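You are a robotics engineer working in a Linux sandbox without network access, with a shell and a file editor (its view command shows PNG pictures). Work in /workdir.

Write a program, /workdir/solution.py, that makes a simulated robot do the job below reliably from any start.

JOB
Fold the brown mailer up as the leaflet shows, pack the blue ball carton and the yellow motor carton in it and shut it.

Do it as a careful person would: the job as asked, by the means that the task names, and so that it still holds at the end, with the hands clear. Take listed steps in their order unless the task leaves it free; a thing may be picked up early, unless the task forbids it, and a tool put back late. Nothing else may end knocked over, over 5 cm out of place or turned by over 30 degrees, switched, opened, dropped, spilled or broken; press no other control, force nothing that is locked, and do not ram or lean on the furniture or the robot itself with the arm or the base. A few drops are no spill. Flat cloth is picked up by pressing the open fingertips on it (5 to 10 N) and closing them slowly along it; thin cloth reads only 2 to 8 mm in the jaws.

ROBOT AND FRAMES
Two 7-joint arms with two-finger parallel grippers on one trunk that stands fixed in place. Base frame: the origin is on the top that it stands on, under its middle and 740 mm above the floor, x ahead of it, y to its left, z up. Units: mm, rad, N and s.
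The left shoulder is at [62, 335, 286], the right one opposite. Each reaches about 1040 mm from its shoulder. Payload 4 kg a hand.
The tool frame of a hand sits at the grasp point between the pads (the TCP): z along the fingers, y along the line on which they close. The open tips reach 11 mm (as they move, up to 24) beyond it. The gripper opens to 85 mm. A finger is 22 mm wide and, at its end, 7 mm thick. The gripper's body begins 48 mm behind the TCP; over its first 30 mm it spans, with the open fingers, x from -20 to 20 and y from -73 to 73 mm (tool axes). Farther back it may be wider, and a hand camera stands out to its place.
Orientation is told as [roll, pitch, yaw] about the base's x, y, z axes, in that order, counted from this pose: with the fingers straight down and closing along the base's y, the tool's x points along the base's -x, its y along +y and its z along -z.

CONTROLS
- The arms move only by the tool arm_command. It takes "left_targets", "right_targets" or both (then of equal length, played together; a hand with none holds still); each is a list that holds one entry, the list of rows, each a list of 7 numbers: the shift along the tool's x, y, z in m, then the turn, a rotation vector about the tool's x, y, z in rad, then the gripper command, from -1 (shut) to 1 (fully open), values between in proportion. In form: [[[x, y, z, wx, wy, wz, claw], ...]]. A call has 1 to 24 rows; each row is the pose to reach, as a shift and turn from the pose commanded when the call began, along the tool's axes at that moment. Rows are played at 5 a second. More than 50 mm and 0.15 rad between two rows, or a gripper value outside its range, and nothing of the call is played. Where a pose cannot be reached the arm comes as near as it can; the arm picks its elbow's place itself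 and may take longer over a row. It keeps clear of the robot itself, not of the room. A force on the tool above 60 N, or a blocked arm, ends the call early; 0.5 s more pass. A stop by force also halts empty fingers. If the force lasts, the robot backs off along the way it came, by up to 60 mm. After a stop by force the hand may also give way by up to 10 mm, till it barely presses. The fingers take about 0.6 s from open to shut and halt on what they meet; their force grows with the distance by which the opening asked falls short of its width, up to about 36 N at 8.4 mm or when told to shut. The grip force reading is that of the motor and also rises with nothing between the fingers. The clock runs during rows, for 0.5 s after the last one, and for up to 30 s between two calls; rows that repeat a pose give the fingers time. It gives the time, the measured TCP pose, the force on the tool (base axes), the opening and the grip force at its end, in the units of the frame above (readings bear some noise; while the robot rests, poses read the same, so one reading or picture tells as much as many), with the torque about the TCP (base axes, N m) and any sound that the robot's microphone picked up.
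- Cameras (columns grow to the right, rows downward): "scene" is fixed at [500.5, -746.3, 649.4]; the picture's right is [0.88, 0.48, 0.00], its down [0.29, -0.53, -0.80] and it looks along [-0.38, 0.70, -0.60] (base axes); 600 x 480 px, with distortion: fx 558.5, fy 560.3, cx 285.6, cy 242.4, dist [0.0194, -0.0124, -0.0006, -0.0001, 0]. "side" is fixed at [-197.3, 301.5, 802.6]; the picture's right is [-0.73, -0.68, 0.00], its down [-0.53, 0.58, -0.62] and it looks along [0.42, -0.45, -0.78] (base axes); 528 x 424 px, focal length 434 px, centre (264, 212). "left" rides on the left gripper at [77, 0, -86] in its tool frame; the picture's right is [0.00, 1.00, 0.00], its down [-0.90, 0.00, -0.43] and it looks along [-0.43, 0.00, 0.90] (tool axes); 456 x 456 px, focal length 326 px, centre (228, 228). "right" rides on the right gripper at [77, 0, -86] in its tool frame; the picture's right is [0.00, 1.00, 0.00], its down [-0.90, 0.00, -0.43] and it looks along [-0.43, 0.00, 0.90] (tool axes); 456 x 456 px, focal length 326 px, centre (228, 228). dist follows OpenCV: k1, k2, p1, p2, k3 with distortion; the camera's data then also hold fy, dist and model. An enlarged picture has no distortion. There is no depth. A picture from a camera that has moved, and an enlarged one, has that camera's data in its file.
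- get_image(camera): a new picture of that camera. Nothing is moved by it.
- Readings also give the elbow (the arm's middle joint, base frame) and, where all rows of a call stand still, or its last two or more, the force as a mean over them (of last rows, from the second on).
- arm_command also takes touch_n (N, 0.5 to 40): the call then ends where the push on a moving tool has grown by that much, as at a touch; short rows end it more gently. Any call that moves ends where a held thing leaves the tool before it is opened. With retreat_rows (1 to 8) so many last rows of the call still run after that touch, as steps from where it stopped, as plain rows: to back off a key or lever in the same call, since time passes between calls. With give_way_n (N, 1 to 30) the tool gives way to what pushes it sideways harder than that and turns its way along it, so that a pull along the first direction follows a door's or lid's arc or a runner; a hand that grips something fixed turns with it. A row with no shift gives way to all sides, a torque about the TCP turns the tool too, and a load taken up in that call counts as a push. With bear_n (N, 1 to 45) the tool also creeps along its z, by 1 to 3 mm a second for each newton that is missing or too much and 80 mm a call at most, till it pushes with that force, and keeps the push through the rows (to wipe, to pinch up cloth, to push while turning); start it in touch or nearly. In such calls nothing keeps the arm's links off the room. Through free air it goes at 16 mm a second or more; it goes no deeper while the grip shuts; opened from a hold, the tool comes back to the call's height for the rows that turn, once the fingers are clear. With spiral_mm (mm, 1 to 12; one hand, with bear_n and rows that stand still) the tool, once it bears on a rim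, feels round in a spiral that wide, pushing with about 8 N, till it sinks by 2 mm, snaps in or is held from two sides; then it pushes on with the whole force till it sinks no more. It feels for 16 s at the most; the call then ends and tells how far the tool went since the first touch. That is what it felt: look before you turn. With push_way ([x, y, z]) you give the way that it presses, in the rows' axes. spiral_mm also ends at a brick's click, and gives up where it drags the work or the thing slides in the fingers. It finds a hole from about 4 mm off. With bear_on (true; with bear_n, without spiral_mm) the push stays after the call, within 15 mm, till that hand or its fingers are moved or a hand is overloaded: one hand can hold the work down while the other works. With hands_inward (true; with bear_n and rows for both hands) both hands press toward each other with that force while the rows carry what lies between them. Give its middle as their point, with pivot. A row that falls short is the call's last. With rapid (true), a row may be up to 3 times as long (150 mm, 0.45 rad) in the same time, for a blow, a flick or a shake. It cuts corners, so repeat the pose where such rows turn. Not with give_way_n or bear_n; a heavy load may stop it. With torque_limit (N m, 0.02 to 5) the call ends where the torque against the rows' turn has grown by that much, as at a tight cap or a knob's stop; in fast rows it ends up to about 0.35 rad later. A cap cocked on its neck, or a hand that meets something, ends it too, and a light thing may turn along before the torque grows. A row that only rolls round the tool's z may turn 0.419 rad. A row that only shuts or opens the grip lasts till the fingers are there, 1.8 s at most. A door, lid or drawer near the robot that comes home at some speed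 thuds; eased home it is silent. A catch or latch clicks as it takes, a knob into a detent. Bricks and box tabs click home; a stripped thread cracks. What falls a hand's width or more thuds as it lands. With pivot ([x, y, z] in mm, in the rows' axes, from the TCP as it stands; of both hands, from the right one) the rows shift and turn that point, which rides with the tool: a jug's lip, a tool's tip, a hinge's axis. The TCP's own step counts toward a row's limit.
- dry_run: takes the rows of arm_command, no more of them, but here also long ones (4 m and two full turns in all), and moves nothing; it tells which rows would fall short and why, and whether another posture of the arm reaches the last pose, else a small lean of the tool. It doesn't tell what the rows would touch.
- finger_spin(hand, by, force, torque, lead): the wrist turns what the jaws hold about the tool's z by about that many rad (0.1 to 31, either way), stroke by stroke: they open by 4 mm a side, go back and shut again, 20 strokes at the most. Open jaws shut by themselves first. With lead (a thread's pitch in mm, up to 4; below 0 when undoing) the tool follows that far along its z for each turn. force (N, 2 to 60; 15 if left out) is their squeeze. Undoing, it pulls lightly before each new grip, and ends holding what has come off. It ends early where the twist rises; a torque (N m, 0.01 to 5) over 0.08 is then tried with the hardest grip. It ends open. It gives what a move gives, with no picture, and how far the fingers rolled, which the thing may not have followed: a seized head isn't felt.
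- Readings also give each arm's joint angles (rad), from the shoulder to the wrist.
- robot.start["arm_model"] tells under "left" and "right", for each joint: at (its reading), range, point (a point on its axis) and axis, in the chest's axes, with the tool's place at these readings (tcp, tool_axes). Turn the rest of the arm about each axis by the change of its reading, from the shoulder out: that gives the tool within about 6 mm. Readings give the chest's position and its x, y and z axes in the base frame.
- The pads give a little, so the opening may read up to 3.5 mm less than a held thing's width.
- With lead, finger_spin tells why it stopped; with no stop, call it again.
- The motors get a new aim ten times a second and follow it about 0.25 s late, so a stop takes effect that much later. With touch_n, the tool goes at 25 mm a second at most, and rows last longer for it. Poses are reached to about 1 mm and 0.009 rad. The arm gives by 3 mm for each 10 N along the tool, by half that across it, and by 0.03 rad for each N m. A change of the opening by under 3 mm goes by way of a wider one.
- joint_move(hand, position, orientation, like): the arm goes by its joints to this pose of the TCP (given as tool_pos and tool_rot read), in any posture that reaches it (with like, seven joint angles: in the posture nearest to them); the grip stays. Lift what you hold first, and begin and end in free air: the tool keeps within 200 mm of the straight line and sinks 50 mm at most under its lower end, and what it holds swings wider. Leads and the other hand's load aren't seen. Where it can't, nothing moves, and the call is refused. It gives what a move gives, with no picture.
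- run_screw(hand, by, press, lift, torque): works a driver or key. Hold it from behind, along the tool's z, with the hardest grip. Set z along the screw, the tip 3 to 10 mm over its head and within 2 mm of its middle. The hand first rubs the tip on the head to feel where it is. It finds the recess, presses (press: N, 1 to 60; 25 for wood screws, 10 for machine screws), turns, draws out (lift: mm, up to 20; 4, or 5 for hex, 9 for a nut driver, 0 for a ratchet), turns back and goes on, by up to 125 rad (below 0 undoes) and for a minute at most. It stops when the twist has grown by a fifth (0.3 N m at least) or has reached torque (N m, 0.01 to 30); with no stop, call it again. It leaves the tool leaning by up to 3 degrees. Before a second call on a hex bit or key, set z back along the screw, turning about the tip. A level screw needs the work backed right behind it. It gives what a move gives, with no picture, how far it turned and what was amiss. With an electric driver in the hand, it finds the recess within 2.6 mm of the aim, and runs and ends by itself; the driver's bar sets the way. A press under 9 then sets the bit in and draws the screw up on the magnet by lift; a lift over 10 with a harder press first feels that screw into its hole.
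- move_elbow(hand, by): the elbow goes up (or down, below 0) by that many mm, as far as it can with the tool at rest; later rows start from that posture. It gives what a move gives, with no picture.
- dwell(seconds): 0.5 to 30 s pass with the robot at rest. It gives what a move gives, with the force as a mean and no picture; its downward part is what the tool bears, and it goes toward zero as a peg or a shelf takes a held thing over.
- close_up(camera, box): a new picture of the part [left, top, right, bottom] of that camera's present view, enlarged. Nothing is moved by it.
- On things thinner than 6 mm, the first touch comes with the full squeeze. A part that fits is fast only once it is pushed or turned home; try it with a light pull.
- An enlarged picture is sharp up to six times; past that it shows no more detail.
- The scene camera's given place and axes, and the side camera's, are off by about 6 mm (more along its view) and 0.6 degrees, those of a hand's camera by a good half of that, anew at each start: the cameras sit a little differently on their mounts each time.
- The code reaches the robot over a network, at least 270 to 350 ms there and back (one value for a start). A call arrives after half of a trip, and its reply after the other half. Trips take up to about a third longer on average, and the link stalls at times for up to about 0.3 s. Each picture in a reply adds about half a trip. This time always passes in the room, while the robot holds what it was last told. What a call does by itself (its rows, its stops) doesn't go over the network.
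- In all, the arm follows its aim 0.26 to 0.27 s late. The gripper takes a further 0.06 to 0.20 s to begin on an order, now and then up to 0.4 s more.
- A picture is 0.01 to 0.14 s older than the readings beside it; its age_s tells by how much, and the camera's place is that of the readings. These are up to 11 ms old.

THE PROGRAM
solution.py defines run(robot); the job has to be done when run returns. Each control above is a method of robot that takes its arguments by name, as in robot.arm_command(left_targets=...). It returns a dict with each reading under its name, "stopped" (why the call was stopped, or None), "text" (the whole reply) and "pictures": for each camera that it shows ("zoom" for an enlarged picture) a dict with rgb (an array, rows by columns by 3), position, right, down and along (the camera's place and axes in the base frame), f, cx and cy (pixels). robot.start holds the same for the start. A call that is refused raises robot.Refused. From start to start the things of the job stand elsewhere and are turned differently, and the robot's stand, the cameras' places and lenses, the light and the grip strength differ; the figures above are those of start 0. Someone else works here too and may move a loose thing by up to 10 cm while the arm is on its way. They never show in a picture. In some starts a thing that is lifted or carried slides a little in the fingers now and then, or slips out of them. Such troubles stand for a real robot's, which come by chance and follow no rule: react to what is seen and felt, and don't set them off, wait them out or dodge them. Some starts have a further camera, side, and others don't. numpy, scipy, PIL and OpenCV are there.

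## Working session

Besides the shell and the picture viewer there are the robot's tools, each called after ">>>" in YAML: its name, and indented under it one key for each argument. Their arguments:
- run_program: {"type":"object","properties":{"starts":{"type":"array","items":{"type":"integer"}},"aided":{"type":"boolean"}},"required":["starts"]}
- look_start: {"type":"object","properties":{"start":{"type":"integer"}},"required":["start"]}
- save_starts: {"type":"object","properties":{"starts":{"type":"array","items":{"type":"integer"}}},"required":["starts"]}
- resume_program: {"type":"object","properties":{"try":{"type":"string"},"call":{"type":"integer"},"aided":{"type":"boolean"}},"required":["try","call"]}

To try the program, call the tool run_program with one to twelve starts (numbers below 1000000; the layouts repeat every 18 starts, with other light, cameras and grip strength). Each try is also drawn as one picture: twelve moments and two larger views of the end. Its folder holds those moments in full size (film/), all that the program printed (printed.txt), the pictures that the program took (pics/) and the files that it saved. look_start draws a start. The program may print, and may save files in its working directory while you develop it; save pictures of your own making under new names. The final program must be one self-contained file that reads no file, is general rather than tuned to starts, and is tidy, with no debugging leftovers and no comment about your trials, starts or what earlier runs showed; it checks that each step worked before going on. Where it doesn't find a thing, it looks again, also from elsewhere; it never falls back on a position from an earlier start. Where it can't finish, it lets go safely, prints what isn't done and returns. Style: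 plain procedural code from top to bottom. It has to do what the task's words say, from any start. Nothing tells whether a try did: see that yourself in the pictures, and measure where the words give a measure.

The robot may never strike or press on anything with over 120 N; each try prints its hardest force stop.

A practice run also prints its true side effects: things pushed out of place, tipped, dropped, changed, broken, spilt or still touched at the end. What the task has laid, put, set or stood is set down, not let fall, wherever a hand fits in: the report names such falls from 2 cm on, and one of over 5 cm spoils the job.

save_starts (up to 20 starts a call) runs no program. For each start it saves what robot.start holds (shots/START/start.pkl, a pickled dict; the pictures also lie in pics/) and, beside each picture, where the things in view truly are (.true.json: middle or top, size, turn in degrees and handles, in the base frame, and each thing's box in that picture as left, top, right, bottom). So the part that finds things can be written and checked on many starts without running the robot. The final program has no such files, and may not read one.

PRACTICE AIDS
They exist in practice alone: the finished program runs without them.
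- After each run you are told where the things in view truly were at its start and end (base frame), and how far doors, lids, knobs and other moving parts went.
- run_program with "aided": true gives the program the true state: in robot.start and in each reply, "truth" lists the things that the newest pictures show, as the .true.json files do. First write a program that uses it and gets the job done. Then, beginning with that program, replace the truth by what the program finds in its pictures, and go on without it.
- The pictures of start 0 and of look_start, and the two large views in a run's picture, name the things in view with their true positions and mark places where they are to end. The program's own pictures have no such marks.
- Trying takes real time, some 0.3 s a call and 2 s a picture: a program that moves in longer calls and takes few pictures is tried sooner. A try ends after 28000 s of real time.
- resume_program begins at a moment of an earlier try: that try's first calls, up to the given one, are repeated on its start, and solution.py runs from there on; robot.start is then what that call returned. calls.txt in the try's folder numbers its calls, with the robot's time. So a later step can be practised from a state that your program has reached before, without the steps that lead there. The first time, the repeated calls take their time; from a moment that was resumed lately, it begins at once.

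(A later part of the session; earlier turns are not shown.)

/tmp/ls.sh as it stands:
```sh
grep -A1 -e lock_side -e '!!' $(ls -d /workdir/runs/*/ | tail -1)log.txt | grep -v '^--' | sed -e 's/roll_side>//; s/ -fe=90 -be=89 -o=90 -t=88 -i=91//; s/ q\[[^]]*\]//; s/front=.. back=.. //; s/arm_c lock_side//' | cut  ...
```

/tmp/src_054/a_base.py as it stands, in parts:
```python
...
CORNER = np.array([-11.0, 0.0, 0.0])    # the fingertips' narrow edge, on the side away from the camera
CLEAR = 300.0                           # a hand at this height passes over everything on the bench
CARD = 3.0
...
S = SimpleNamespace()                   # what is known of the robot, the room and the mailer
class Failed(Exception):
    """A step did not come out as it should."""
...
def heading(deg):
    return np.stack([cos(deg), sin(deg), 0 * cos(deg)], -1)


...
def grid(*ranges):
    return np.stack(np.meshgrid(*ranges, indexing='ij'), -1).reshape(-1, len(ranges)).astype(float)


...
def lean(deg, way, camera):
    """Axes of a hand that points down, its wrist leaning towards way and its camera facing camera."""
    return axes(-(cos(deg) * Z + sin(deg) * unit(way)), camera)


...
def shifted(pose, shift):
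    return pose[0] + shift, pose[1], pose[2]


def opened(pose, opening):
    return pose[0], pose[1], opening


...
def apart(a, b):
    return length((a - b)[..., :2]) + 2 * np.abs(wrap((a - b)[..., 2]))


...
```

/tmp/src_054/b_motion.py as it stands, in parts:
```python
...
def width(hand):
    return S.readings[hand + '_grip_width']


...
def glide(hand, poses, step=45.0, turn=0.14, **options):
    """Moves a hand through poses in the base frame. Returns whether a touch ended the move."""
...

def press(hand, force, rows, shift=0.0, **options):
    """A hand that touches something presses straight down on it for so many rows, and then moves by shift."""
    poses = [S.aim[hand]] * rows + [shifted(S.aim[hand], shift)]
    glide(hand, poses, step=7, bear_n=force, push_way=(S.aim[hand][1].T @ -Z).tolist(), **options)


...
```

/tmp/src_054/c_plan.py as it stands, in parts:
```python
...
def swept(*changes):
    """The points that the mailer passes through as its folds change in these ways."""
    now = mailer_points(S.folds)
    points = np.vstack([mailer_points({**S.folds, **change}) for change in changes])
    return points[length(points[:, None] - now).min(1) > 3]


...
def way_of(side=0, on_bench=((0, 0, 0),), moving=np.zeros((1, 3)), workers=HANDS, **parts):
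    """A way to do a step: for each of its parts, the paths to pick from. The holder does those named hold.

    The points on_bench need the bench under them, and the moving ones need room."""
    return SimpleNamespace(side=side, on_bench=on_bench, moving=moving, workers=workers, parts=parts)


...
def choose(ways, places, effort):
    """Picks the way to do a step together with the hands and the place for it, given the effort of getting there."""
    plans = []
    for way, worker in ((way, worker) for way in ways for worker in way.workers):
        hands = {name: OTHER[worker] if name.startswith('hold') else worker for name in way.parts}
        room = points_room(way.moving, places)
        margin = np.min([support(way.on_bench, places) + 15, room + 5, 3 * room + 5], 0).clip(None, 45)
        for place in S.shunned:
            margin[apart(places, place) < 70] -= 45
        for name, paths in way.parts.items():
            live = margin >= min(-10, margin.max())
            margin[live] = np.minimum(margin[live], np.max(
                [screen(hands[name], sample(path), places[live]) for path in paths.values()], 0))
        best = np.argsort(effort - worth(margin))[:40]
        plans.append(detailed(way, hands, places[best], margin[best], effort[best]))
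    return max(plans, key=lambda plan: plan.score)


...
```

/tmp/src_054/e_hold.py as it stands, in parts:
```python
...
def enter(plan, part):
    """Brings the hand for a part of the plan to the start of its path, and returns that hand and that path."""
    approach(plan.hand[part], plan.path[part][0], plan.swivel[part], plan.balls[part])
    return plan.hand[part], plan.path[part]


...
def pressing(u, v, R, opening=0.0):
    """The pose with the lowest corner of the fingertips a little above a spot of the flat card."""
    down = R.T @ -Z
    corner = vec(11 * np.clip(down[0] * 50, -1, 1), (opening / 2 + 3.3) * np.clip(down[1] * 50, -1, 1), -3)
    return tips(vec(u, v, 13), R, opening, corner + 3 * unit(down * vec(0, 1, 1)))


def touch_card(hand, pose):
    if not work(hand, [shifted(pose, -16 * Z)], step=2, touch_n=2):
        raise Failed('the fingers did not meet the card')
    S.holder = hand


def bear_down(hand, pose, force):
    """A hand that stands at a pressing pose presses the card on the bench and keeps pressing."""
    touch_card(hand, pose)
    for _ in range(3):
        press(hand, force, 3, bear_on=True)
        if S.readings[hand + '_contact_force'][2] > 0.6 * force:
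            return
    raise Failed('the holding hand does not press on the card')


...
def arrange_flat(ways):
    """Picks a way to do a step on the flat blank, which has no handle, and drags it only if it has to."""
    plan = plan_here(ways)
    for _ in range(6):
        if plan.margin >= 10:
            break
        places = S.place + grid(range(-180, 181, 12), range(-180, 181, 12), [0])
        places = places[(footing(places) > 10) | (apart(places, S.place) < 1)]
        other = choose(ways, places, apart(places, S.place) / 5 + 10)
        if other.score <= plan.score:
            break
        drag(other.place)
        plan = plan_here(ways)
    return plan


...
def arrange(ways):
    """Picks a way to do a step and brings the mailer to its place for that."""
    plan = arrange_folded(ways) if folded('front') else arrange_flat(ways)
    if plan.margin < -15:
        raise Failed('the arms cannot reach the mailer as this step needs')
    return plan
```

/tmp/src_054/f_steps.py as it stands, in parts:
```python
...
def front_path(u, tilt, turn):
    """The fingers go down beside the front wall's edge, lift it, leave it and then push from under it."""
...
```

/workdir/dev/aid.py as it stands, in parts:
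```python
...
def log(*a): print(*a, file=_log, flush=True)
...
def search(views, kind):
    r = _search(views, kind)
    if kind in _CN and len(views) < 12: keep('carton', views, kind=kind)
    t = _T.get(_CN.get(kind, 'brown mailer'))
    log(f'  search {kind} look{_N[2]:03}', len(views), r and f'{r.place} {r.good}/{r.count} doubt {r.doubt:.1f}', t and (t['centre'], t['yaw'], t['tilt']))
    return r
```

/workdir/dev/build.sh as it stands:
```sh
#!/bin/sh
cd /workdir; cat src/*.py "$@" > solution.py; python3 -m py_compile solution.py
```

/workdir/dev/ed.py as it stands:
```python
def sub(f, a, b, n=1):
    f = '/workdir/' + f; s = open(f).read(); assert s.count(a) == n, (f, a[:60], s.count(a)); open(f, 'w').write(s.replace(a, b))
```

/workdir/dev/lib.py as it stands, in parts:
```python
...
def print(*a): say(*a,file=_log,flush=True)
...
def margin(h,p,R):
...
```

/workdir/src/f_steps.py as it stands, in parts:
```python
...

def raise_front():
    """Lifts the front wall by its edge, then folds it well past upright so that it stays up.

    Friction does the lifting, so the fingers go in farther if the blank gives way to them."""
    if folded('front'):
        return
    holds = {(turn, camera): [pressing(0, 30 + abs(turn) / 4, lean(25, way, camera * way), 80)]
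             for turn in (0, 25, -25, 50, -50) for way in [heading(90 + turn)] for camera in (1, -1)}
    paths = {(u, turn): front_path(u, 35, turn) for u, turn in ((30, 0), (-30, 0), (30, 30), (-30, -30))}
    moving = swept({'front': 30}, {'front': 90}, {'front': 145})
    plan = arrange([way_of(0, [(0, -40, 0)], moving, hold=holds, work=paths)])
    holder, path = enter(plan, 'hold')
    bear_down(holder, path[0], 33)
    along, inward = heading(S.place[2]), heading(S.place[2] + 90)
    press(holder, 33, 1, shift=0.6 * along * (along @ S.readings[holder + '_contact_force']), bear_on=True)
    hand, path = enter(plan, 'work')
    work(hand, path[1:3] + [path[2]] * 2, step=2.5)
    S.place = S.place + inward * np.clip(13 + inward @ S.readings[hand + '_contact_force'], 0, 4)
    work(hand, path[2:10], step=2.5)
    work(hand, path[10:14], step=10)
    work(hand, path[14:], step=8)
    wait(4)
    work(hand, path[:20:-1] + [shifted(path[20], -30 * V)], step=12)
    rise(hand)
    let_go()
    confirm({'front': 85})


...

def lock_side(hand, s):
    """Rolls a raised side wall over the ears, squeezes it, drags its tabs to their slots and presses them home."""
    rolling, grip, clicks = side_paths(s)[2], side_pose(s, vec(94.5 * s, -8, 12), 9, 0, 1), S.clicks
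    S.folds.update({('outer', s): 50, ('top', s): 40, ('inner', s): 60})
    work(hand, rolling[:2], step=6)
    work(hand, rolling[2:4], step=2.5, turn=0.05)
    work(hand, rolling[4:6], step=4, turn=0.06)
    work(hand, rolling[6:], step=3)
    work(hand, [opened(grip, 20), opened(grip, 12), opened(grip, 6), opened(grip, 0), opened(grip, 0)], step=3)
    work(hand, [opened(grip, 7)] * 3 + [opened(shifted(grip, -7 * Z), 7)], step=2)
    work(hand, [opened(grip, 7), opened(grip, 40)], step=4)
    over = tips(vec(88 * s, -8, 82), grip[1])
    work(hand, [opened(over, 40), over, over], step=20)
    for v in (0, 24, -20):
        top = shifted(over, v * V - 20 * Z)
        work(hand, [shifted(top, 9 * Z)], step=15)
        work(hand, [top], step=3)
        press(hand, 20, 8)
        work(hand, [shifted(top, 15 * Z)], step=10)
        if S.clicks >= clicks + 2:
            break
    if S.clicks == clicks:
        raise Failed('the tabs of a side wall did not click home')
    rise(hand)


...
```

```bash
cd /workdir && sed -n '316,336p' runs/054_start1034/calls.txt; ls runs/054_start1034/pics | tail -130 | tr '\n' ' ' | cut -c1-2500; ls runs/054_start1034/film; cat src/d3_look.py | sed -n '1,207p'
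```

```text
316 707.7 s arm_command
317 710.6 s arm_command
318 710.9 s get_image
319 711.5 s get_image
320 712.0 s get_image
321 712.8 s get_image
322 713.3 s get_image
323 715.1 s arm_command
324 721.4 s joint_move
325 721.8 s get_image
326 724.8 s joint_move
327 732.2 s joint_move
328 732.6 s get_image
329 733.2 s get_image
330 733.7 s get_image
331 735.1 s get_image
332 735.6 s get_image
333 742.1 s joint_move
334 742.5 s get_image
335 748.8 s joint_move
336 749.2 s get_image
349_scene.json 349_scene.png 350_side.json 350_side.png 351_right.json 351_right.png 352_scene.json 352_scene.png 353_side.json 353_side.png 356_right.json 356_right.png 359_scene.json 359_scene.png 360_side.json 360_side.png 361_right.json 361_right.png 362_scene.json 362_scene.png 363_side.json 363_side.png 365_right.json 365_right.png 367_scene.json 367_scene.png 368_side.json 368_side.png 369_right.json 369_right.png 374_scene.json 374_scene.png 375_side.json 375_side.png 376_right.json 376_right.png 382_right.json 382_right.png 395_scene.json 395_scene.png 396_side.json 396_side.png 397_right.json 397_right.png 402_scene.json 402_scene.png 403_side.json 403_side.png 404_right.json 404_right.png 408_scene.json 408_scene.png 409_side.json 409_side.png 410_left.json 410_left.png 411_right.json 411_right.png 426_scene.json 426_scene.png 427_side.json 427_side.png 428_left.json 428_left.png 429_right.json 429_right.png 432_scene.json 432_scene.png 433_side.json 433_side.png 434_left.json 434_left.png 435_right.json 435_right.png 441_scene.json 441_scene.png 442_side.json 442_side.png 443_left.json 443_left.png 444_right.json 444_right.png 449_scene.json 449_scene.png 450_side.json 450_side.png 451_left.json 451_left.png 452_right.json 452_right.png 467_scene.json 467_scene.png 468_side.json 468_side.png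 469_left.json 469_left.png 470_right.json 470_right.png 472_scene.json 472_scene.png 473_side.json 473_side.png 474_left.json 474_left.png 475_right.json 475_right.png 482_scene.json 482_scene.png 483_side.json 483_side.png 484_left.json 484_left.png 485_right.json 485_right.png 490_scene.json 490_scene.png 491_side.json 491_side.png 492_left.json 492_left.png 493_right.json 493_right.png 531_scene.json 531_scene.png 532_side.json 532_side.png 533_left.json 533_left.png 534_right.json 534_right.png 
00_0s.png
01_84s.png
02_143s.png
03_266s.png
04_452s.png
05_615s.png
06_693s.png
07_749s.png
08_874s.png
09_980s.png
10_1005s.png
11_1098s.png


# ---------------------------------------------------------------- looking

def regions(mask, size):
    """The connected parts of a mask that are at least size cells wide, as masks over its flattened cells."""
    kernel = cv2.getStructuringElement(cv2.MORPH_ELLIPSE, (size, size))
    count, labels = cv2.connectedComponents(cv2.morphologyEx(mask.astype(np.uint8), cv2.MORPH_OPEN, kernel))
    return [labels.ravel() == label for label in range(1, count)]


def straight_side(cells, turns):
    """The one of these bearings towards which a patch of cells has its longest straight side."""
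    out = cells @ heading(turns).T
    return turns[np.argmax((out > np.quantile(out, 0.999, axis=0) - 30).sum(0))]


def easel_block(cells, front):
    """The leaflet's stand, from the cells that it covers or hides. It faces the bench's front, more or less."""
    way = heading(straight_side(cells, front + np.arange(-35, 35.1, 1)))
    foot, along = np.quantile(cells @ way, 0.999) + 8, np.cross(Z, way)
    edge = cells[cells @ way > foot - 45] @ along
    spare = max(EASEL[0] - np.ptp(edge), 10)
    return (np.array([cos(26) * way + sin(26) * Z, -way, along, -along]),
            vec(cos(26) * foot, EASEL[1] + 15 - foot, edge.max() + spare, spare - edge.min()), EASEL[2])


def colour_votes(views, cells, ring):
    """For each cell, how many of one camera's views show it at all, and as bare bench, as wood and as the tray.

    The bench's colour is taken from the ring of cells round the blank."""
    sight = 1100 if views[0].name in HANDS else 1700
    in_view = np.array([seen(view, cells) & (length(cells - view.eye) < sight) for view in views])
    visible = in_view & np.array([read(view.rgb, pixels(view, cells)).max(-1) < BURNT for view in views])
    tints = np.array([read(cv2.blur(view.tint, (5, 5)), pixels(view, cells)) for view in views])
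    beside = tints[visible & ring]
    if len(beside) < max(100, 0.6 * np.sum(in_view & ring)):
        return np.zeros((4, len(cells)))
    tints -= np.median(beside[beside.sum(-1) < np.median(beside.sum(-1)) + 0.02], 0)
    kinds = True, (np.abs(tints) < vec(0.03, 0.04)).all(-1), tints.sum(-1) > 0.4, coloured(tints, 'tray')
    return np.array([(visible & kind).sum(0) for kind in kinds])


def map_bench(views):
    """Finds the bench's edges, the walls and what else stands on the bench, by the colour round the blank.

    If the bench comes out too large, it does without one camera after the other."""
    shape = (181, 221)
    cells = grid(np.linspace(-800, 1000, shape[0]), np.linspace(-1100, 1100, shape[1]), [0])
    blank = covered(vec(*S.place[:2], 5000), cells, posed('mailer', S.place, {}))
    away = 10 * cv2.distanceTransform((~blank).reshape(shape).astype(np.uint8), cv2.DIST_L2, 5).ravel()
    votes = {name: colour_votes([view for view in views if view.name == name], cells, (away > 15) & (away < 80))
             for name in S.mounts}
    for share, left_out in product((0.3, 0.6), (None, *votes)):
        shown, bare, wooden, red = sum(votes[name] for name in votes if name != left_out)
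        bare = (bare > share * shown) & ~blank
        top = cells[max(regions((bare | (away < 15)).reshape(shape), 5), key=np.sum) & bare]
        front = straight_side(top, S.place[2] - 90 + np.arange(-55, 55.1, 0.5))
        ways = heading(front + vec(0, 90, 180, 270))
        offsets = np.quantile(top @ ways.T, 0.999, axis=0) + 3
        if (offsets[:2] + offsets[2:] < BENCH + 50).all():
            break
    else:
        raise Failed("the bench's edges were not found")
    offsets[2] = max(offsets[2], BENCH[0] - 10 - offsets[0])
    S.edges = list(zip(ways, offsets))
    S.walls, S.blocks, stand = S.edges[1:], {}, np.zeros((0, 3))
    wood = cells[(wooden > 0.5 * shown) & (edge_distance(cells, S.edges[::2]) > 0)]
    beyond = [np.sum(np.abs(edge_distance(wood, [edge]) + 110) < 90) for edge in S.edges[1::2]]
    if max(beyond) >= 20:
        way, offset = S.walls.pop(2 * np.argmax(beyond))
        S.blocks['things on the next table'] = -way[None], vec(-offset - 172), 12.0
    taken = (shown > 0) & ~bare & (away > 15) & (edge_distance(cells, S.edges) > 10)
    for k, part in enumerate(sorted(regions(taken.reshape(shape), 9), key=np.sum, reverse=True)):
        if np.mean(red[part] > 0.5 * shown[part]) > 0.25:
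            S.blocks[k] = make_block(cells[part], 25)
        elif len(stand) and cKDTree(stand).query(cells[part])[0].min() > 150:
            S.blocks[k] = make_block(cells[part], EASEL[2])
        else:
            stand = np.vstack([stand, cells[part]])
            S.blocks['leaflet'] = easel_block(stand, front)


def fixed_views():
    return [take_view(name) for name in S.mounts if name not in HANDS]


def survey():
    """Finds the flat blank, measures the cameras' seats against it and maps the bench."""
    views = fixed_views() + [take_view(hand) for hand in HANDS]
    found = search(views, 'mailer')
    if found and found.share > 0.2:
        S.place = found.place
    first = min(HANDS, key=lambda hand: length(S.aim[hand][0][:2] - S.place[:2]))
    home = above(S.aim[first])
    views = pan(first) + fixed_views()
    swing_to(first, home, 0.0)
    views += pan(OTHER[first]) + fixed_views()
    found = search([view for view in views if view.name in HANDS], 'mailer')
    if found:
        found = fit(views, 'mailer', found.place, {}, {}, (25, 18, 12, 8, 5, 4, 3), tuple(S.mounts))
    if not found or found.share < 0.45:
        raise Failed('the flat blank was not found')
    S.place, S.folds = found.place, dict(FLAT)
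    map_bench(views)
    S.cartons = {name: found.place for name in CARTONS for found in [search(views, name)] if found}


def views_of(points):
    """Pictures of the fixed cameras and of the hands' cameras that have some of these points in view."""
    return fixed_views() + [take_view(hand) for hand in HANDS if share_seen(hand, measured(hand), points) > 0.15]


def fold_leeway():
    """How far each fold that can move may have moved since it was last seen."""
    leeway = {name: 6.0 for name in ('front', 'back', 'lid', 'flap')}
    for s in (1, -1):
        leeway['wing', s] = 6.0
        if s not in S.locked:
            leeway.update({('front ear', s): 6.0, ('back ear', s): 6.0, ('outer', s): 3.0, ('inner', s): 3.0})
    return {name: slack if abs(S.folds[name]) > 5 else 1.5 for name, slack in leeway.items()}


def positions(name):
    """The ways in which a fold may stand. A side wall's three folds go together."""
    if name[0] != 'outer':
        return [{name: angle} for angle in range(0, 121, 10)]
    return [dict(zip((name, ('top', name[1]), ('inner', name[1])), angles))
            for angles in ((0, 0, 0), (20, 0, 0), (40, 0, 0), (45, 25, 35), (50, 40, 60), (70, 50, 70), (90, 85, 95))]


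def match_mailer(views, unsure):
    """Fits the mailer to the pictures: where it was, else round about. The unsure folds may stand at any angle."""
    found = fit(views, 'mailer', S.place, S.folds, fold_leeway(), (10, 6, 4))
    if found.share < 0.85:
        wider = fit(views, 'mailer', S.place, S.folds, fold_leeway(), (30, 20, 14, 10, 6, 4))
        if wider.share > found.share + 0.05:
            found = wider
    if found.share < 0.6:
        around = S.place + grid(range(-132, 133, 12), range(-132, 133, 12), range(-42, 43, 6))
        ranked = rank(views, 'mailer', around, S.folds, 9)
        other = best_fit(views, 'mailer', ranked, S.folds, fold_leeway(), (14, 9, 6, 4))
        if other.share > found.share + 0.15:
            found = other

    def merit(change):
        good, count = agreement(views, 'mailer', found.place, {**found.folds, **change})
        return 1.15 * good - count

    for name in unsure:
        change = max(positions(name), key=merit)
        if merit(change) > merit({}) + 8:
            leeway = {**fold_leeway(), name: 10.0}
            found = fit(views, 'mailer', found.place, {**found.folds, **change}, leeway, (8, 5, 4))
    return found


def look(unsure=(), quick=False):
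    """Finds how the mailer lies now. Unless quick, a free hand goes to look too in case of doubt or surprise."""
    views = views_of(spots(mailer_points(S.folds), S.place))
    for tries in range(3):
        found = match_mailer(views, unsure)
        surprise = found.share < 0.7 or any(abs(found.folds[name] - S.folds[name]) > 20 for name in unsure)
        if found.share > (0.5 if quick else 0.6):
            if found.doubt < 1.5 or apart(found.place, S.place) > 3 * found.doubt:
                S.place = found.place
            if quick or tries == 2 or (found.doubt < 1.5 and not surprise):
                S.folds = found.folds
                return
        if quick or tries == 2:
            break
        views = views + go_and_see(spots(mailer_points(S.folds), S.place), views)
    if not quick:
        raise Failed('the mailer was not found, or does not look as it should')


def folded(name):
    return S.folds[name] > (50 if name == 'front' else 60)


def confirm(expected, tolerance=25):
    """Checks in pictures that these folds stand about as expected."""
    S.folds.update(expected)
    look(list(expected))
    if any(S.folds[name] < angle - tolerance for name, angle in expected.items()):
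        raise Failed('a fold has sprung back')


def find_carton(name):
    """The place of a carton, seen by a hand's camera from nearby."""
    views = []
    for tries in range(4):
        guess = S.cartons.get(name, S.place)
        points = spots(grid((-40, 0, 40), (-30, 30), [20]), guess)
        if tries == 0:
            views = views_of(points)
        elif tries < 3 or name in S.cartons:
            views += go_and_see(points, views)
        found = search(views, name)
        if found and found.share > 0.35:
            S.cartons[name] = found.place
            near = [view for view in views if view.name in HANDS and length(view.eye - points.mean(0)) < 560]
            found = fit(near, name, found.place, {}, {}, (8, 5, 4)) if near else None
            if found and found.share > 0.45 and found.doubt < 5:
                S.cartons[name] = found.place
                return found.place
    raise Failed(f'the {name} carton was not found')
```

```bash
cd /workdir && python3 -c "
from PIL import Image
P='runs/054_start1034/pics/'
ims=[Image.open(P+n) for n in ('352_scene.png','353_side.png','356_right.png','359_scene.png','360_side.png')]
W=Image.new('RGB',(1600,960))
for im,xy in zip(ims,((0,0),(600,0),(1130,0),(0,480),(600,480))): W.paste(im,xy)
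W.save('/tmp/m.png')"; cat runs/054_start1034/pics/356_right.json | cut -c1-500; sed -n '/^def go_and_see/,/^def /p;/^def pan/,/^def /p' src/d1_views.py src/d2_fit.py
```

```text
{"position": [140.9, -61.7, 399.9], "right": [0.8674, 0.4976, -0.0043], "down": [0.4622, -0.8088, -0.3636], "along": [-0.1844, 0.3134, -0.9315], "f": 326.5, "cx": 228.0, "cy": 228.0, "age_s": 0.094}
def go_and_see(points, earlier):
    """Takes a free hand to where it sees these points anew after the earlier views. Returns its picture in a list."""
    options, target = [], points.mean(0) * vec(1, 1, 0)
    eyes = [view.eye for view in earlier if view.name in HANDS]
    for hand in (hand for hand in HANDS if hand != S.holder):
        poses = []
        for distance, turn, top in product((60, 160, 260), range(0, 360, 20), (1, -1)):
            way = heading(turn)
            R = lean(np.degrees(np.arctan2(distance, 400)) - 14 * top, way, top * way)
            poses.append((target + way * distance + Z * 400 - R @ EYE, R, S.aim[hand][2]))
        margin, swivel, balls = ease_of(hand, [[pose] for pose in poses])
        for i in np.flatnonzero((margin > 15) & (gap_to_other(hand, balls) > 55)):
            p, R, _ = poses[i]
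            novelty = min([length(p + R @ EYE - eye) for eye in eyes] + [250]) / 250
            way = length(p - S.aim[hand][0]) / 2000 + (3 - np.trace(R.T @ S.aim[hand][1])) / 30
            options.append((share_seen(hand, poses[i], points) * novelty - way, hand, poses[i], swivel[i]))
    for _, hand, pose, swivel in sorted(options, key=lambda option: -option[0])[:3]:
        try:
            rise(hand)
            swing_to(hand, pose, swivel)
            return [take_view(hand)]
        except Failed:
            continue
    return []


def pan(hand):
def pan(hand):
    """Pictures all round from one spot near the flat blank, taken as the upright hand rolls."""
    middle = spots(weight_centre()[None], S.place)[0]
    points = middle + grid(range(-400, 401, 40), range(-400, 401, 40), [380])
    points = points[(length((points - shoulder(hand))[:, :2]) > 300) & (length(points[:, :2]) > 180)]
    paths = [[(p, lean(0, U, heading(bearing(p - shoulder(hand)) + turn)), 85.0) for turn in range(-150, 151, 60)]
             for p in points]
    margin, swivel, balls = ease_of(hand, paths, swivels=(0, -20))
    margin = np.minimum(margin, gap_to_other(hand, balls) - 30)
    best = np.argmax(np.minimum(margin, 15) - length((points - middle)[:, :2]) / 100)
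    path = min(paths[best], paths[best][::-1], key=lambda path: -np.trace(path[0][1].T @ S.aim[hand][1]))
    rise(hand)
    swing_to(hand, path[0], swivel[best])
    views = []
    for pose in path:
        glide(hand, [pose, pose, pose], turn=0.14)
        views.append(take_view(hand))
    balance(views)
    return views


# ---------------------------------------------------------------- matching shapes to pictures

def make_solid(outline, height):
```

View /tmp/m.png

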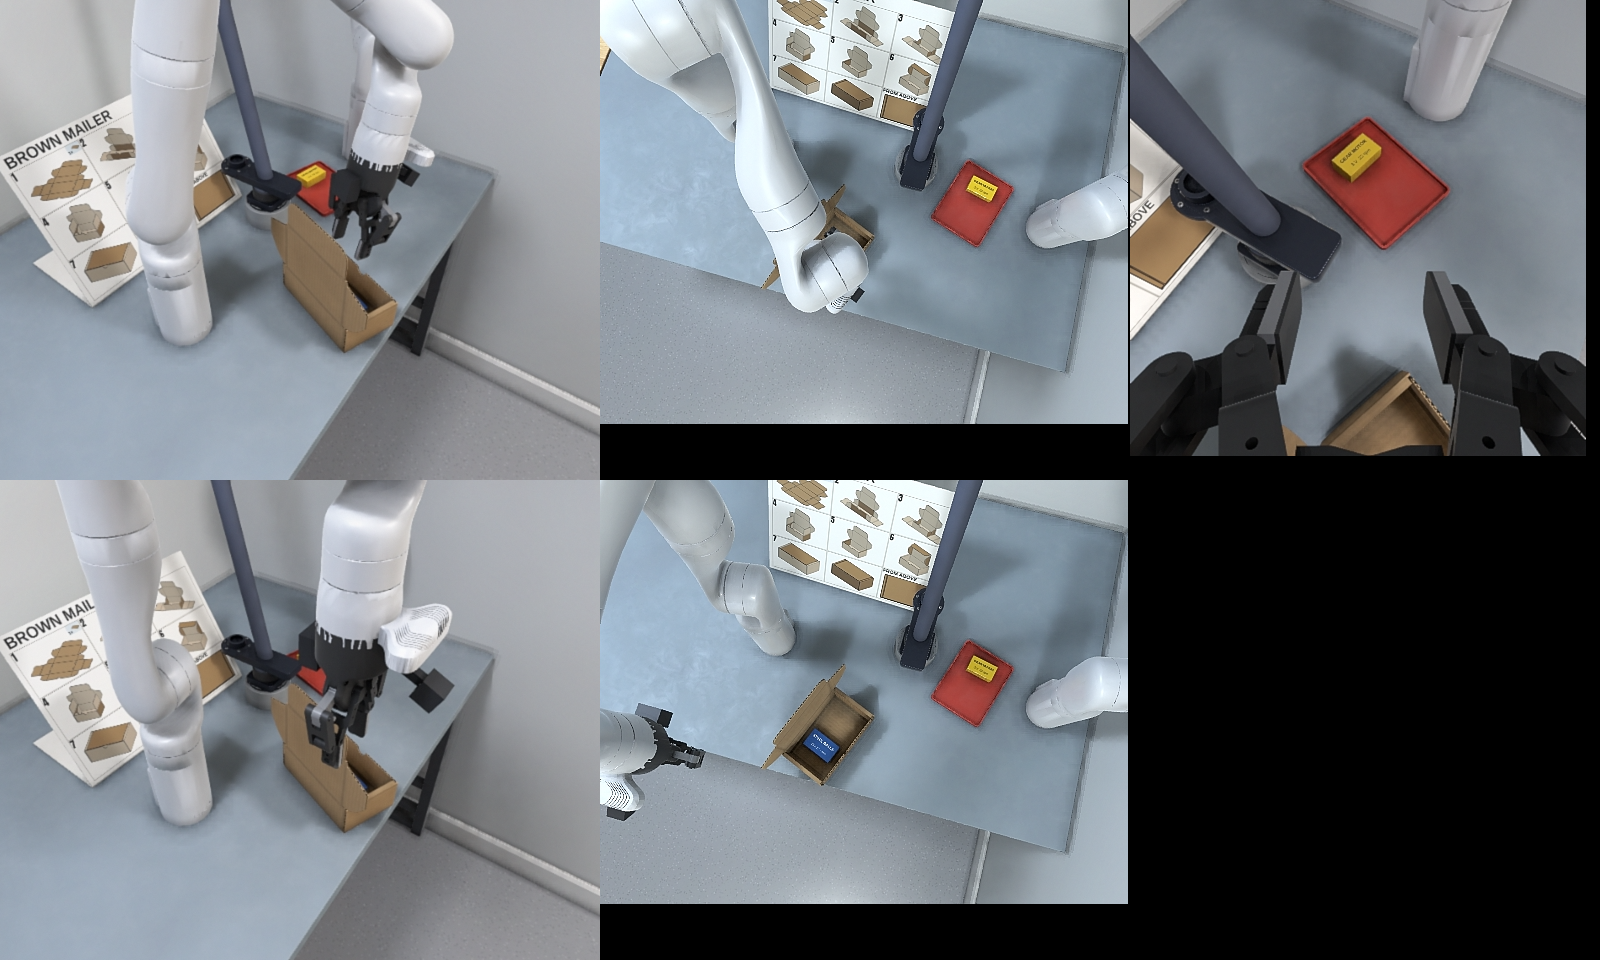

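```bash
cd /workdir && cat > /tmp/e.py <<'EOF'
import sys; sys.path.insert(0,'dev')
from ed import sub
sub('src/a_base.py', '''CLEAR = 300.0 ''', '''GIVE = np.diag([0.15, 0.15, 0.3])       # how far the arm gives for each N, along the tool's axes
CLEAR = 300.0 ''')
sub('src/e_hold.py', '''    """A hand that stands at a pressing pose presses the card on the bench and keeps pressing."""
    touch_card(hand, pose)
    for _ in range(3):
        press(hand, force, 3, bear_on=True)
        if S.readings[hand + '_contact_force'][2] > 0.6 * force:
            return
    raise Failed('the holding hand does not press on the card')
''', '''    """A hand that stands at a pressing pose is aimed so far below the card that it keeps pressing it straight down."""
    touch_card(hand, pose)
    for _ in range(3):
        R, lack = S.aim[hand][1], force * Z - S.readings[hand + '_contact_force']
        glide(hand, [shifted(S.aim[hand], -R @ GIVE @ R.T @ lack)] * 3, step=3)
    if S.readings[hand + '_contact_force'][2] < 0.6 * force:
        raise Failed('the holding hand does not press on the card')
''')
sub('src/e_hold.py', '''        if plan.margin >= 10:
            break
        places = S.place + grid(range(-180''', '''        if plan.score > 3:
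            break
        places = S.place + grid(range(-180''')
sub('src/b_motion.py', '''def press(hand, force, rows, shift=0.0, **options):''', '''def press(hand, force, rows, shift=0.0):''')
sub('src/b_motion.py', '''push_way=(S.aim[hand][1].T @ -Z).tolist(), **options)''', '''push_way=(S.aim[hand][1].T @ -Z).tolist())''')
sub('src/c_plan.py', '''    plans = []
    for way, worker in''', '''    plans, effort = [], effort + sum(90 * (apart(places, place) < 70) for place in S.shunned)
    for way, worker in''')
sub('src/c_plan.py', '''        for place in S.shunned:
            margin[apart(places, place) < 70] -= 45
''', '')
sub('src/f_steps.py', '''    holds = {(turn, camera): [pressing(0, 30 + abs(turn) / 4, lean(25, way, camera * way), 80)]
             for turn in (0, 25, -25, 50, -50) for way in [heading(90 + turn)] for camera in (1, -1)}
    paths = {(u, turn): front_path(u, 35, turn) for u, turn in ((30, 0), (-30, 0), (30, 30), (-30, -30))}
    moving = swept({'front': 30}, {'front': 90}, {'front': 145})
    plan = arrange([way_of(0, [(0, -40, 0)], moving, hold=holds, work=paths)])
    holder, path = enter(plan, 'hold')
    bear_down(holder, path[0], 33)
    along, inward = heading(S.place[2]), heading(S.place[2] + 90)
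    press(holder, 33, 1, shift=0.6 * along * (along @ S.readings[holder + '_contact_force']), bear_on=True)
    hand, path = enter(plan, 'work')
    work(hand, path[1:3] + [path[2]] * 2, step=2.5)
''', '''    plan = arrange([front_way(s) for s in (1, -1)])
    holder, path = enter(plan, 'hold')
    bear_down(holder, path[0], 30)
    hand, path = enter(plan, 'work')
    work(hand, path[1:3] + [path[2]] * 2, step=2.5)
    inward = heading(S.place[2] + 90)
''')
sub('src/f_steps.py', '''def raise_front():''', '''def front_way(s):
    """The way to fold the front wall beside its notch, with the other hand pressing on the base right behind."""
    holds = {(turn, camera): [pressing(30 * s, 30 + abs(turn) / 4, lean(25, way, camera * way), 70)]
             for turn in (0, 25, -25, 50, -50) for way in [heading(90 + turn)] for camera in (1, -1)}
    return way_of(s, [(30 * s, -40, 0)], swept({'front': 30}, {'front': 90}, {'front': 145}), hold=holds,
                  work={turn: front_path(30 * s, 35, turn * s) for turn in (0, 30)})


def raise_front():''')
sub('src/f_steps.py', '''    work(hand, [opened(grip, 20), opened(grip, 12), opened(grip, 6), opened(grip, 0), opened(grip, 0)], step=3)
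    work(hand, [opened(grip, 7)] * 3''', '''    squeeze_side(hand, grip)
    work(hand, [opened(grip, 7)] * 3''')
sub('src/f_steps.py', '''def lock_side(hand, s):''', '''def squeeze_side(hand, grip):
    """Shuts the fingers on a rolled side wall. If its tabs catch on the base, the hand eases up and shuts anew."""
    for height in (0, 6, 10):
        pose = shifted(grip, height * Z)
        if height:
            work(hand, [opened(grip, 24)] * 2 + [opened(pose, opening) for opening in (24, 20, 16, 16)], step=3)
        work(hand, [opened(pose, opening) for opening in (min(20, S.aim[hand][2]), 12, 6, 0, 0)], step=3)
        if width(hand) < 13:
            return


def lock_side(hand, s):''')
EOF
python3 /tmp/e.py && sh dev/build.sh dev/aid.py dev/resume.py; grep -h -A0 'lock_side' runs/04[124]*/log.txt | awk '{print}' | grep -o ' w[0-9.]* ' | head -0; python3 - <<'EOF'
import glob,re
for f in sorted(glob.glob('/workdir/runs/0[45]*/log.txt')):
    L=[l for l in open(f) if 'lock_side' in l and 'press' not in l]
    for a,b in zip(L,L[1:]):
        m=re.search(r'tip\[ *(-?\d+) +(-?\d+) +(\d+)\] F\[([^]]*)\] w([\d.]+)',a); n=re.search(r'tip\[ *(-?\d+) +(-?\d+) +(\d+)\] F\[([^]]*)\] w([\d.]+)',b)
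        if m and n and int(m[3])<24 and 12<float(m[5])<30 and float(n[5])<30 and int(n[3])<24 and float(n[5])>10: print(f.split('/')[3], m[3],m[4].split()[-1],m[5],'->',n[3],n[4].split()[-1],n[5])
EOF
```

```text
041_start49 14 9.3 20.8 -> 12 21.8 15.0
053_start1015 15 9.6 25.3 -> 15 8.8 19.1
053_start1019 15 7. 25.2 -> 16 9.4 20.5
056_start1033 15 6.5 24.9 -> 16 11.1 21.3
056_start1033 16 11.1 21.3 -> 16 25. 17.1
057_start1033 15 5.8 23.8 -> 16 1.4 20.8
057_start1033 16 1.4 20.8 -> 19 -0.5 28.9
057_start1033 11 -0.3 20.0 -> 17 0. 28.3
057_start1033 12 -0.9 20.1 -> 17 0.6 27.5
057_start1033 17 0.6 27.5 -> 18 -0.2 23.0
057_start1033 12 0.3 20.4 -> 15 1.7 27.1
057_start1033 12 0.6 19.7 -> 16 3.8 26.7
057_start1033 16 3.8 26.7 -> 20 4.5 21.5
058_start1033 16 8.2 24.5 -> 18 -1. 23.8
058_start1033 18 -1. 23.8 -> 18 0.2 19.0
058_start1033 18 0.2 19.0 -> 19 1.1 16.3
```

>>> resume_program:
  try: "054_start1033"
  call: 274
  aided: true

```text
start 1033: the program ran to its end; ended at 664 s after 44 calls; force stops 0; side effects: none; picture: runs/059_start1033/film.png
truly, at the start (base frame, mm): brown mailer middle [265.0, 201.0, 2.0], turned 96.0 degrees; blue ball carton middle [171.0, 616.0, 13.0], turned 146.0 degrees; brown mailer inside top [261.0, 200.0, 3.0], turned 96.0 degrees; yellow motor carton middle [133.0, 549.0, 14.0], turned 155.0 degrees; brown mailer left front ear middle [360.0, 97.0, 2.0], turned to -0.0 degrees (shut 90.0, open 0.0); brown mailer left inner wall middle [286.0, 11.0, 2.0], turned to -0.0 degrees (shut 90.0, open 0.0); brown mailer left wall top middle [282.0, 44.0, 2.0], turned to -0.0 degrees (shut 90.0, open 0.0); brown mailer left outer wall middle [279.0, 78.0, 2.0], turned to 0.0 degrees (shut 90.0, open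 0.0); order tray middle [152.0, 583.0, 5.0], turned 150.0 degrees; brown mailer left back ear middle [195.0, 79.0, 2.0], turned to 0.0 degrees (shut 90.0, open 0.0); brown mailer front wall middle [349.0, 210.0, 2.0], turned to -0.0 degrees (shut 90.0, open 0.0); brown mailer back wall middle [181.0, 192.0, 2.0], turned to -0.0 degrees (shut 90.0, open 0.0); brown mailer left lid wing middle [110.0, 79.0, 2.0], turned to 0.0 degrees (shut 90.0, open 0.0); brown mailer right front ear middle [336.0, 323.0, 2.0], turned to -0.0 degrees (shut 90.0, open 0.0); brown mailer lid middle [99.0, 183.0, 2.0], turned to -0.0 degrees (shut 90.0, open 0.0)
truly, at the end (base frame, mm): brown mailer middle [312.0, -63.0, 2.0], turned 80.0 degrees; blue ball carton middle [171.0, 616.0, 13.0], turned 146.0 degrees; brown mailer inside top [308.0, -62.0, 3.0], turned 80.0 degrees; yellow motor carton middle [133.0, 549.0, 14.0], turned 155.0 degrees; brown mailer right lid wing middle [269.0, 51.0, 115.0], turned to 0.0 degrees (shut 90.0, open 0.0); brown mailer tuck flap middle [248.0, -52.0, 194.0], turned to 1.0 degrees (shut 90.0, open 0.0); brown mailer right wall top middle [327.0, 26.0, 63.0], turned to 90.6 degrees (shut 90.0, open 0.0); brown mailer left lid wing middle [235.0, -155.0, 115.0], turned to 1.2 degrees (shut 90.0, open 0.0); brown mailer lid middle [252.0, -52.0, 115.0], turned to 0.7 degrees (shut 90.0, open 0.0); brown mailer left wall top middle [296.0, -152.0, 63.0], turned to 88.2 degrees (shut 90.0, open 0.0); brown mailer right outer wall middle [327.0, 30.0, 32.0], turned to 89.5 degrees (shut 90.0, open 0.0); brown mailer right inner wall middle [326.0, 23.0, 32.0], turned to 88.7 degrees (shut 90.0, open 0.0); brown mailer front wall middle [365.0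, -72.0, 32.0], turned to 90.0 degrees (shut 90.0, open 0.0); brown mailer left outer wall middle [296.0, -155.0, 32.0], turned to 89.5 degrees (shut 90.0, open 0.0); brown mailer left inner wall middle [297.0, -148.0, 33.0], turned to 91.1 degrees (shut 90.0, open 0.0); brown mailer left back ear middle [265.0, -146.0, 32.0], turned to 89.4 degrees (shut 90.0, open 0.0)
truly, parts that move: brown mailer left front ear turns from 90 (shut) to 0 (open) degrees: -0 at the start, -0 to 89.5 on the way, 89.5 at the end; brown mailer left inner wall turns from 90 (shut) to 0 (open) degrees: -0 at the start, -0 to 91.1 on the way, 91.1 at the end; brown mailer left wall top turns from 90 (shut) to 0 (open) degrees: -0 at the start, -0 to 88.2 on the way, 88.2 at the end; brown mailer left outer wall turns from 90 (shut) to 0 (open) degrees: 0 at the start, 0 to 89.5 on the way, 89.5 at the end; brown mailer left back ear turns from 90 (shut) to 0 (open) degrees: 0 at the start, 0 to 89.4 on the way, 89.4 at the end; brown mailer front wall turns from 90 (shut) to 0 (open) degrees: -0 at the start, -0 to 90.1 on the way, 90 at the end; brown mailer back wall turns from 90 (shut) to 0 (open) degrees: -0 at the start, -0 to 86.3 on the way, 86.3 at the end; brown mailer left lid wing turns from 90 (shut) to 0 (open) degrees: 0 at the start, 0 to 1.2 on the way, 1.2 at the end
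#313 t650 roll_side; The mailer is folded, packed and shut.
```

```bash
cd /workdir && sed -i 's/-e lock_side/-e lock_side -e squeeze/' /tmp/ls.sh && sh /tmp/ls.sh
```

```text
#298 43/623  l tip[77 -7 62] F[ 2.4 -0.2  2. ] w57.3 +fe=90 +be=88 +o=90 +t=55 +i=12 @311,-64,80  
#299 48/626  l tip[87 -6 52] F[-1.1  0.8  7.7] w20.3 +fe=89 +be=88 +o=88 +t=98 +i=19 @311,-63,80  
#300 52/629  l tip[77 -7 31] F[1.  0.9 4.1] w38.0 +fe=89 +be=88 +o=89 +t=98 +i=40 @311,-63,80  
#301 57/632  l tip[84 -7 14] F[-2.7  0.6  6.9] w24.4 +fe=89 +be=88 +o=89 +t=93 +i=70 @311,-62,80  
#302 60/634 >squeeze_side l tip[91 -8 14] F[ 1.3 -0.6  8.4] w9.2 +fe=90 +be=88 +o=90 +t=72 +i=109 @312,-63,80  
#303 64/637  l tip[91 -8  9] F[ 2.2  0.7 10.8] w9.2 +fe=90 +be=88 +o=90 +t=82 +i=99 @312,-63,80  ['heard: click, click']
#304 66/639  l tip[91 -8 13] F[-0.1 -0.7  0.1] w40.2 +fe=90 +be=88 +o=90 +t=82 +i=98 @311,-63,80  
#305 70/641  l tip[ 89 -10  81] F[ 1.1  0.3 -0.4] w0.0 +fe=90 +be=88 +o=90 +t=82 +i=98 @311,-63,80  
#306 71/642  l tip[89 -9 71] F[-0.1  0.1 -0.1] w0.0 +fe=90 +be=88 +o=90 +t=82 +i=98 @311,-63,80  
#307 73/644  l tip[89 -7 64] F[-0.6  1.3  7.4] w0.0 +fe=90 +be=88 +o=90 +t=82 +i=97 @311,-63,80  
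#308 77/647 >press l tip[88 -8 63] F[ 0.3  5.2 21. ] w0.0 +fe=90 +be=88 +o=90 +t=91 +i=90 @311,-63,80  
#309 78/648  l tip[89 -8 68] F[-0.2 -0.2  0.7] w0.0 +fe=90 +be=88 +o=90 +t=91 +i=89 @311,-63,80  
#310 81/650 >rise l tip[ 90  -7 268] F[-0.3  0.1  0.1] w0.0 +fe=90 +be=88 +o=90 +t=91 +i=89 @311,-63,80  
  look004 ['sc', 'si', 'le'] 129/131 doubt 0.9 0.3s [ 0.2 -0.4  0.4] {'+i': '95/89'}
!! back_off None
#314 86/653 arm_c back_off>back_off>set_grip r tip[-57 -54  27] F[ 0.2 -1.1  0.6] w18.9 +fe=90 +be=88 +o=90 +t=91 +i=89 @312,-63,80  
```

```bash
cd /workdir && cat > dev/x3.py <<'EOF'

_sq = squeeze_side
def squeeze_side(hand, grip):
    work(hand, [opened(shifted(grip, -4 * Z), o) for o in (20, 20, 12, 6, 0, 0)], step=3)
    _sq(hand, grip)
EOF
sh dev/build.sh dev/aid.py dev/resume.py dev/x3.py
```

```text
(no output)
```

>>> resume_program:
  try: "054_start1033"
  call: 274
  aided: true

```text
start 1033: the program ran to its end; ended at 667 s after 46 calls; force stops 0; side effects: none; picture: runs/060_start1033/film.png
truly, at the start (base frame, mm): brown mailer middle [265.0, 201.0, 2.0], turned 96.0 degrees; blue ball carton middle [171.0, 616.0, 13.0], turned 146.0 degrees; brown mailer inside top [261.0, 200.0, 3.0], turned 96.0 degrees; yellow motor carton middle [133.0, 549.0, 14.0], turned 155.0 degrees; brown mailer left front ear middle [360.0, 97.0, 2.0], turned to -0.0 degrees (shut 90.0, open 0.0); brown mailer left inner wall middle [286.0, 11.0, 2.0], turned to -0.0 degrees (shut 90.0, open 0.0); brown mailer left wall top middle [282.0, 44.0, 2.0], turned to -0.0 degrees (shut 90.0, open 0.0); brown mailer left outer wall middle [279.0, 78.0, 2.0], turned to 0.0 degrees (shut 90.0, open 0.0); order tray middle [152.0, 583.0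, 5.0], turned 150.0 degrees; brown mailer left back ear middle [195.0, 79.0, 2.0], turned to 0.0 degrees (shut 90.0, open 0.0); brown mailer front wall middle [349.0, 210.0, 2.0], turned to -0.0 degrees (shut 90.0, open 0.0); brown mailer back wall middle [181.0, 192.0, 2.0], turned to -0.0 degrees (shut 90.0, open 0.0); brown mailer left lid wing middle [110.0, 79.0, 2.0], turned to 0.0 degrees (shut 90.0, open 0.0); brown mailer right front ear middle [336.0, 323.0, 2.0], turned to -0.0 degrees (shut 90.0, open 0.0); brown mailer lid middle [99.0, 183.0, 2.0], turned to -0.0 degrees (shut 90.0, open 0.0)
truly, at the end (base frame, mm): brown mailer middle [312.0, -63.0, 2.0], turned 80.0 degrees; blue ball carton middle [171.0, 616.0, 13.0], turned 146.0 degrees; brown mailer inside top [308.0, -62.0, 3.0], turned 80.0 degrees; yellow motor carton middle [133.0, 549.0, 14.0], turned 155.0 degrees; brown mailer right lid wing middle [270.0, 50.0, 115.0], turned to 0.0 degrees (shut 90.0, open 0.0); brown mailer tuck flap middle [248.0, -52.0, 194.0], turned to 1.0 degrees (shut 90.0, open 0.0); brown mailer right wall top middle [327.0, 26.0, 62.0], turned to 93.1 degrees (shut 90.0, open 0.0); brown mailer left lid wing middle [235.0, -156.0, 115.0], turned to 1.2 degrees (shut 90.0, open 0.0); brown mailer lid middle [252.0, -53.0, 115.0], turned to 0.7 degrees (shut 90.0, open 0.0); brown mailer left wall top middle [297.0, -152.0, 63.0], turned to 88.2 degrees (shut 90.0, open 0.0); brown mailer right outer wall middle [328.0, 29.0, 32.0], turned to 89.5 degrees (shut 90.0, open 0.0); brown mailer right inner wall middle [326.0, 22.0, 32.0], turned to 86.2 degrees (shut 90.0, open 0.0); brown mailer front wall middle [365.0, -72.0, 32.0], turned to 90.0 degrees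 (shut 90.0, open 0.0); brown mailer left outer wall middle [297.0, -155.0, 32.0], turned to 89.5 degrees (shut 90.0, open 0.0); brown mailer left inner wall middle [298.0, -148.0, 33.0], turned to 91.1 degrees (shut 90.0, open 0.0); brown mailer left back ear middle [265.0, -147.0, 32.0], turned to 89.4 degrees (shut 90.0, open 0.0)
truly, parts that move: brown mailer left front ear turns from 90 (shut) to 0 (open) degrees: -0 at the start, -0 to 89.5 on the way, 89.5 at the end; brown mailer left inner wall turns from 90 (shut) to 0 (open) degrees: -0 at the start, -0 to 91.1 on the way, 91.1 at the end; brown mailer left wall top turns from 90 (shut) to 0 (open) degrees: -0 at the start, -0 to 88.2 on the way, 88.2 at the end; brown mailer left outer wall turns from 90 (shut) to 0 (open) degrees: 0 at the start, 0 to 89.5 on the way, 89.5 at the end; brown mailer left back ear turns from 90 (shut) to 0 (open) degrees: 0 at the start, 0 to 89.4 on the way, 89.4 at the end; brown mailer front wall turns from 90 (shut) to 0 (open) degrees: -0 at the start, -0 to 90.1 on the way, 90 at the end; brown mailer back wall turns from 90 (shut) to 0 (open) degrees: -0 at the start, -0 to 86.3 on the way, 86.3 at the end; brown mailer left lid wing turns from 90 (shut) to 0 (open) degrees: 0 at the start, 0 to 1.2 on the way, 1.2 at the end
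#315 t653 roll_side; The mailer is folded, packed and shut.
```

```bash
cd /workdir && sh /tmp/ls.sh | head -20
```

```text
#298 43/623  l tip[75 -8 63] F[ 0.8 -1.3  2.4] w56.7 +fe=90 +be=88 +o=90 +t=56 +i=11 @311,-64,81  
#299 47/626  l tip[86 -8 53] F[-0.1  0.5  7.1] w20.0 +fe=89 +be=88 +o=89 +t=99 +i=15 @311,-63,80  
#300 53/629  l tip[75 -7 31] F[-0.3  0.7  3.6] w40.8 +fe=90 +be=88 +o=90 +t=99 +i=34 @311,-63,81  
#301 58/632  l tip[83 -8 14] F[-0.5  0.5  4.2] w25.8 +fe=89 +be=88 +o=89 +t=97 +i=64 @311,-63,80  
#302 62/635 >squeeze_side l tip[85 -9 14] F[-2.9  1.2 13.6] w22.0 +fe=89 +be=88 +o=89 +t=86 +i=80 @312,-63,80  
#303 65/637 >squeeze_side>squeeze_side l tip[90 -9 15] F[ 1.4 -0.7  4.6] w9.2 +fe=90 +be=88 +o=90 +t=71 +i=109 @311,-64,80  
#304 68/640  l tip[90 -9 10] F[ 3.3  0.7 10.8] w9.2 +fe=90 +be=88 +o=90 +t=81 +i=100 @311,-63,80  ['heard: click, click']
#305 70/642  l tip[90 -8 14] F[ 0.2  0.1 -0.3] w40.2 +fe=90 +be=88 +o=90 +t=81 +i=98 @312,-63,81  
#306 74/644  l tip[87 -9 82] F[ 0.2  0.3 -0.2] w0.0 +fe=90 +be=88 +o=90 +t=81 +i=98 @312,-63,81  
#307 75/645  l tip[87 -8 71] F[ 0.3 -0.4 -0.4] w0.0 +fe=90 +be=88 +o=90 +t=81 +i=98 @312,-63,81  
#308 77/647  l tip[87 -8 65] F[-1.2  2.4  6.1] w0.0 +fe=90 +be=88 +o=90 +t=81 +i=98 @312,-63,80  
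#309 80/650 >press l tip[86 -8 63] F[ 0.4  4.1 19.6] w0.0 +fe=90 +be=88 +o=90 +t=94 +i=86 @312,-63,80  
#310 81/651  l tip[90 -9 67] F[-0.2 -0.2 -0.5] w0.0 +fe=90 +be=88 +o=90 +t=93 +i=86 @312,-63,80  
#311 84/653 >rise l tip[ 89  -8 267] F[-0.9 -0.5 -1. ] w0.0 +fe=90 +be=88 +o=90 +t=93 +i=86 @312,-63,80  
  look004 ['sc', 'si', 'le', 'ri'] 136/143 doubt 0.8 0.4s [ 0.4 -0.8  0.4] {'+t': '85/93', '+i': '95/86'}
!! back_off None
#316 90/656 arm_c back_off>back_off>set_grip r tip[-57 -53  28] F[-0.5 -0.4  0. ] w18.6 +fe=90 +be=88 +o=90 +t=93 +i=86 @312,-63,80  
```

```bash
cd /workdir && cat > /tmp/e.py <<'EOF'
import sys; sys.path.insert(0,'dev')
from ed import sub
sub('src/f_steps.py', '''    for height in (0, 6, 10):
        pose = shifted(grip, height * Z)
        if height:
            work(hand, [opened(grip, 24)] * 2 + [opened(pose, opening) for opening in (24, 20, 16, 16)], step=3)
        work(hand, [opened(pose, opening) for opening in (min(20, S.aim[hand][2]), 12, 6, 0, 0)], step=3)
''', '''    for height in (2, 7, 11):
        work(hand, [opened(shifted(grip, height * Z), opening) for opening in (20, 20, 12, 6, 0, 0)], step=3)
''')
EOF
python3 /tmp/e.py && sh dev/build.sh dev/aid.py; cat dev/fake.py | head -70; nproc
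```

```text
"""A kinematic stand-in for the robot, to catch coding errors offline."""
import pickle, numpy as np
from scipy.spatial.transform import Rotation
class Fake:
    class Refused(Exception): pass
    def __init__(s, n, G):
        s.start = pickle.load(open(f'/workdir/shots/{n}/start.pkl', 'rb')); s.G = G; s.r = dict(s.start); s.t = 0
        import util; s.start['truth'] = list(util.truth(n).values()); s.cmd = {}
    def pose(s, h): return np.array(s.r[h + '_tool_pos'], float), Rotation.from_euler('xyz', s.r[h + '_tool_rot']).as_matrix() @ s.G['DOWN']
    def put(s, h, p, R):
        s.r[h + '_tool_pos'] = list(p); s.r[h + '_tool_rot'] = list(Rotation.from_matrix(R @ s.G['DOWN']).as_euler('xyz'))
        q, e, _ = s.G['posture'](h, np.array(p), R, 0.0); s.r[h + '_elbow'] = list(e); s.r[h + '_joint angles'] = list(q)
    def out(s, dt, stopped=None):
        s.t += dt; s.r.update(time_s=s.t, text='', stopped=stopped); s.r.pop('truth', None); return dict(s.r)
    def joint_move(s, hand, position, orientation, like):
        s.put(hand, position, Rotation.from_euler('xyz', orientation).as_matrix() @ s.G['DOWN']); s.r[hand + '_joint angles'] = like; return s.out(3)
    def arm_command(s, **kw):
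        for h in ('left', 'right'):
            if h + '_targets' in kw:
                rows = kw[h + '_targets'][0]; r = np.array(rows[-1]); p, R = s.pose(h)
                s.put(h, p + R @ r[:3] * 1000, R @ Rotation.from_rotvec(r[3:6]).as_matrix()); s.r[h + '_grip_width'] = max(2.8, (r[6] + 1) * 42.5)
                s.r[h + '_contact_force'] = [0, 0, kw.get('bear_n', 0)]
        return s.out(len(rows) / 5 + 1.2, 'touch' if kw.get('touch_n') == 2 else None)
    def dwell(s, seconds): return s.out(seconds)
    def move_elbow(s, **kw): return s.out(2)
    def get_image(s, camera):
        p = dict(s.start['pictures'][camera])
        if camera in ('left', 'right'):
            q, R = s.pose(camera); C = R @ s.G['EYE_AXES']; p.update(position=q + R @ s.G['EYE'], right=C[:, 0], down=C[:, 1], along=C[:, 2])
        return {**s.out(.5), 'pictures': {camera: p}}
2
```

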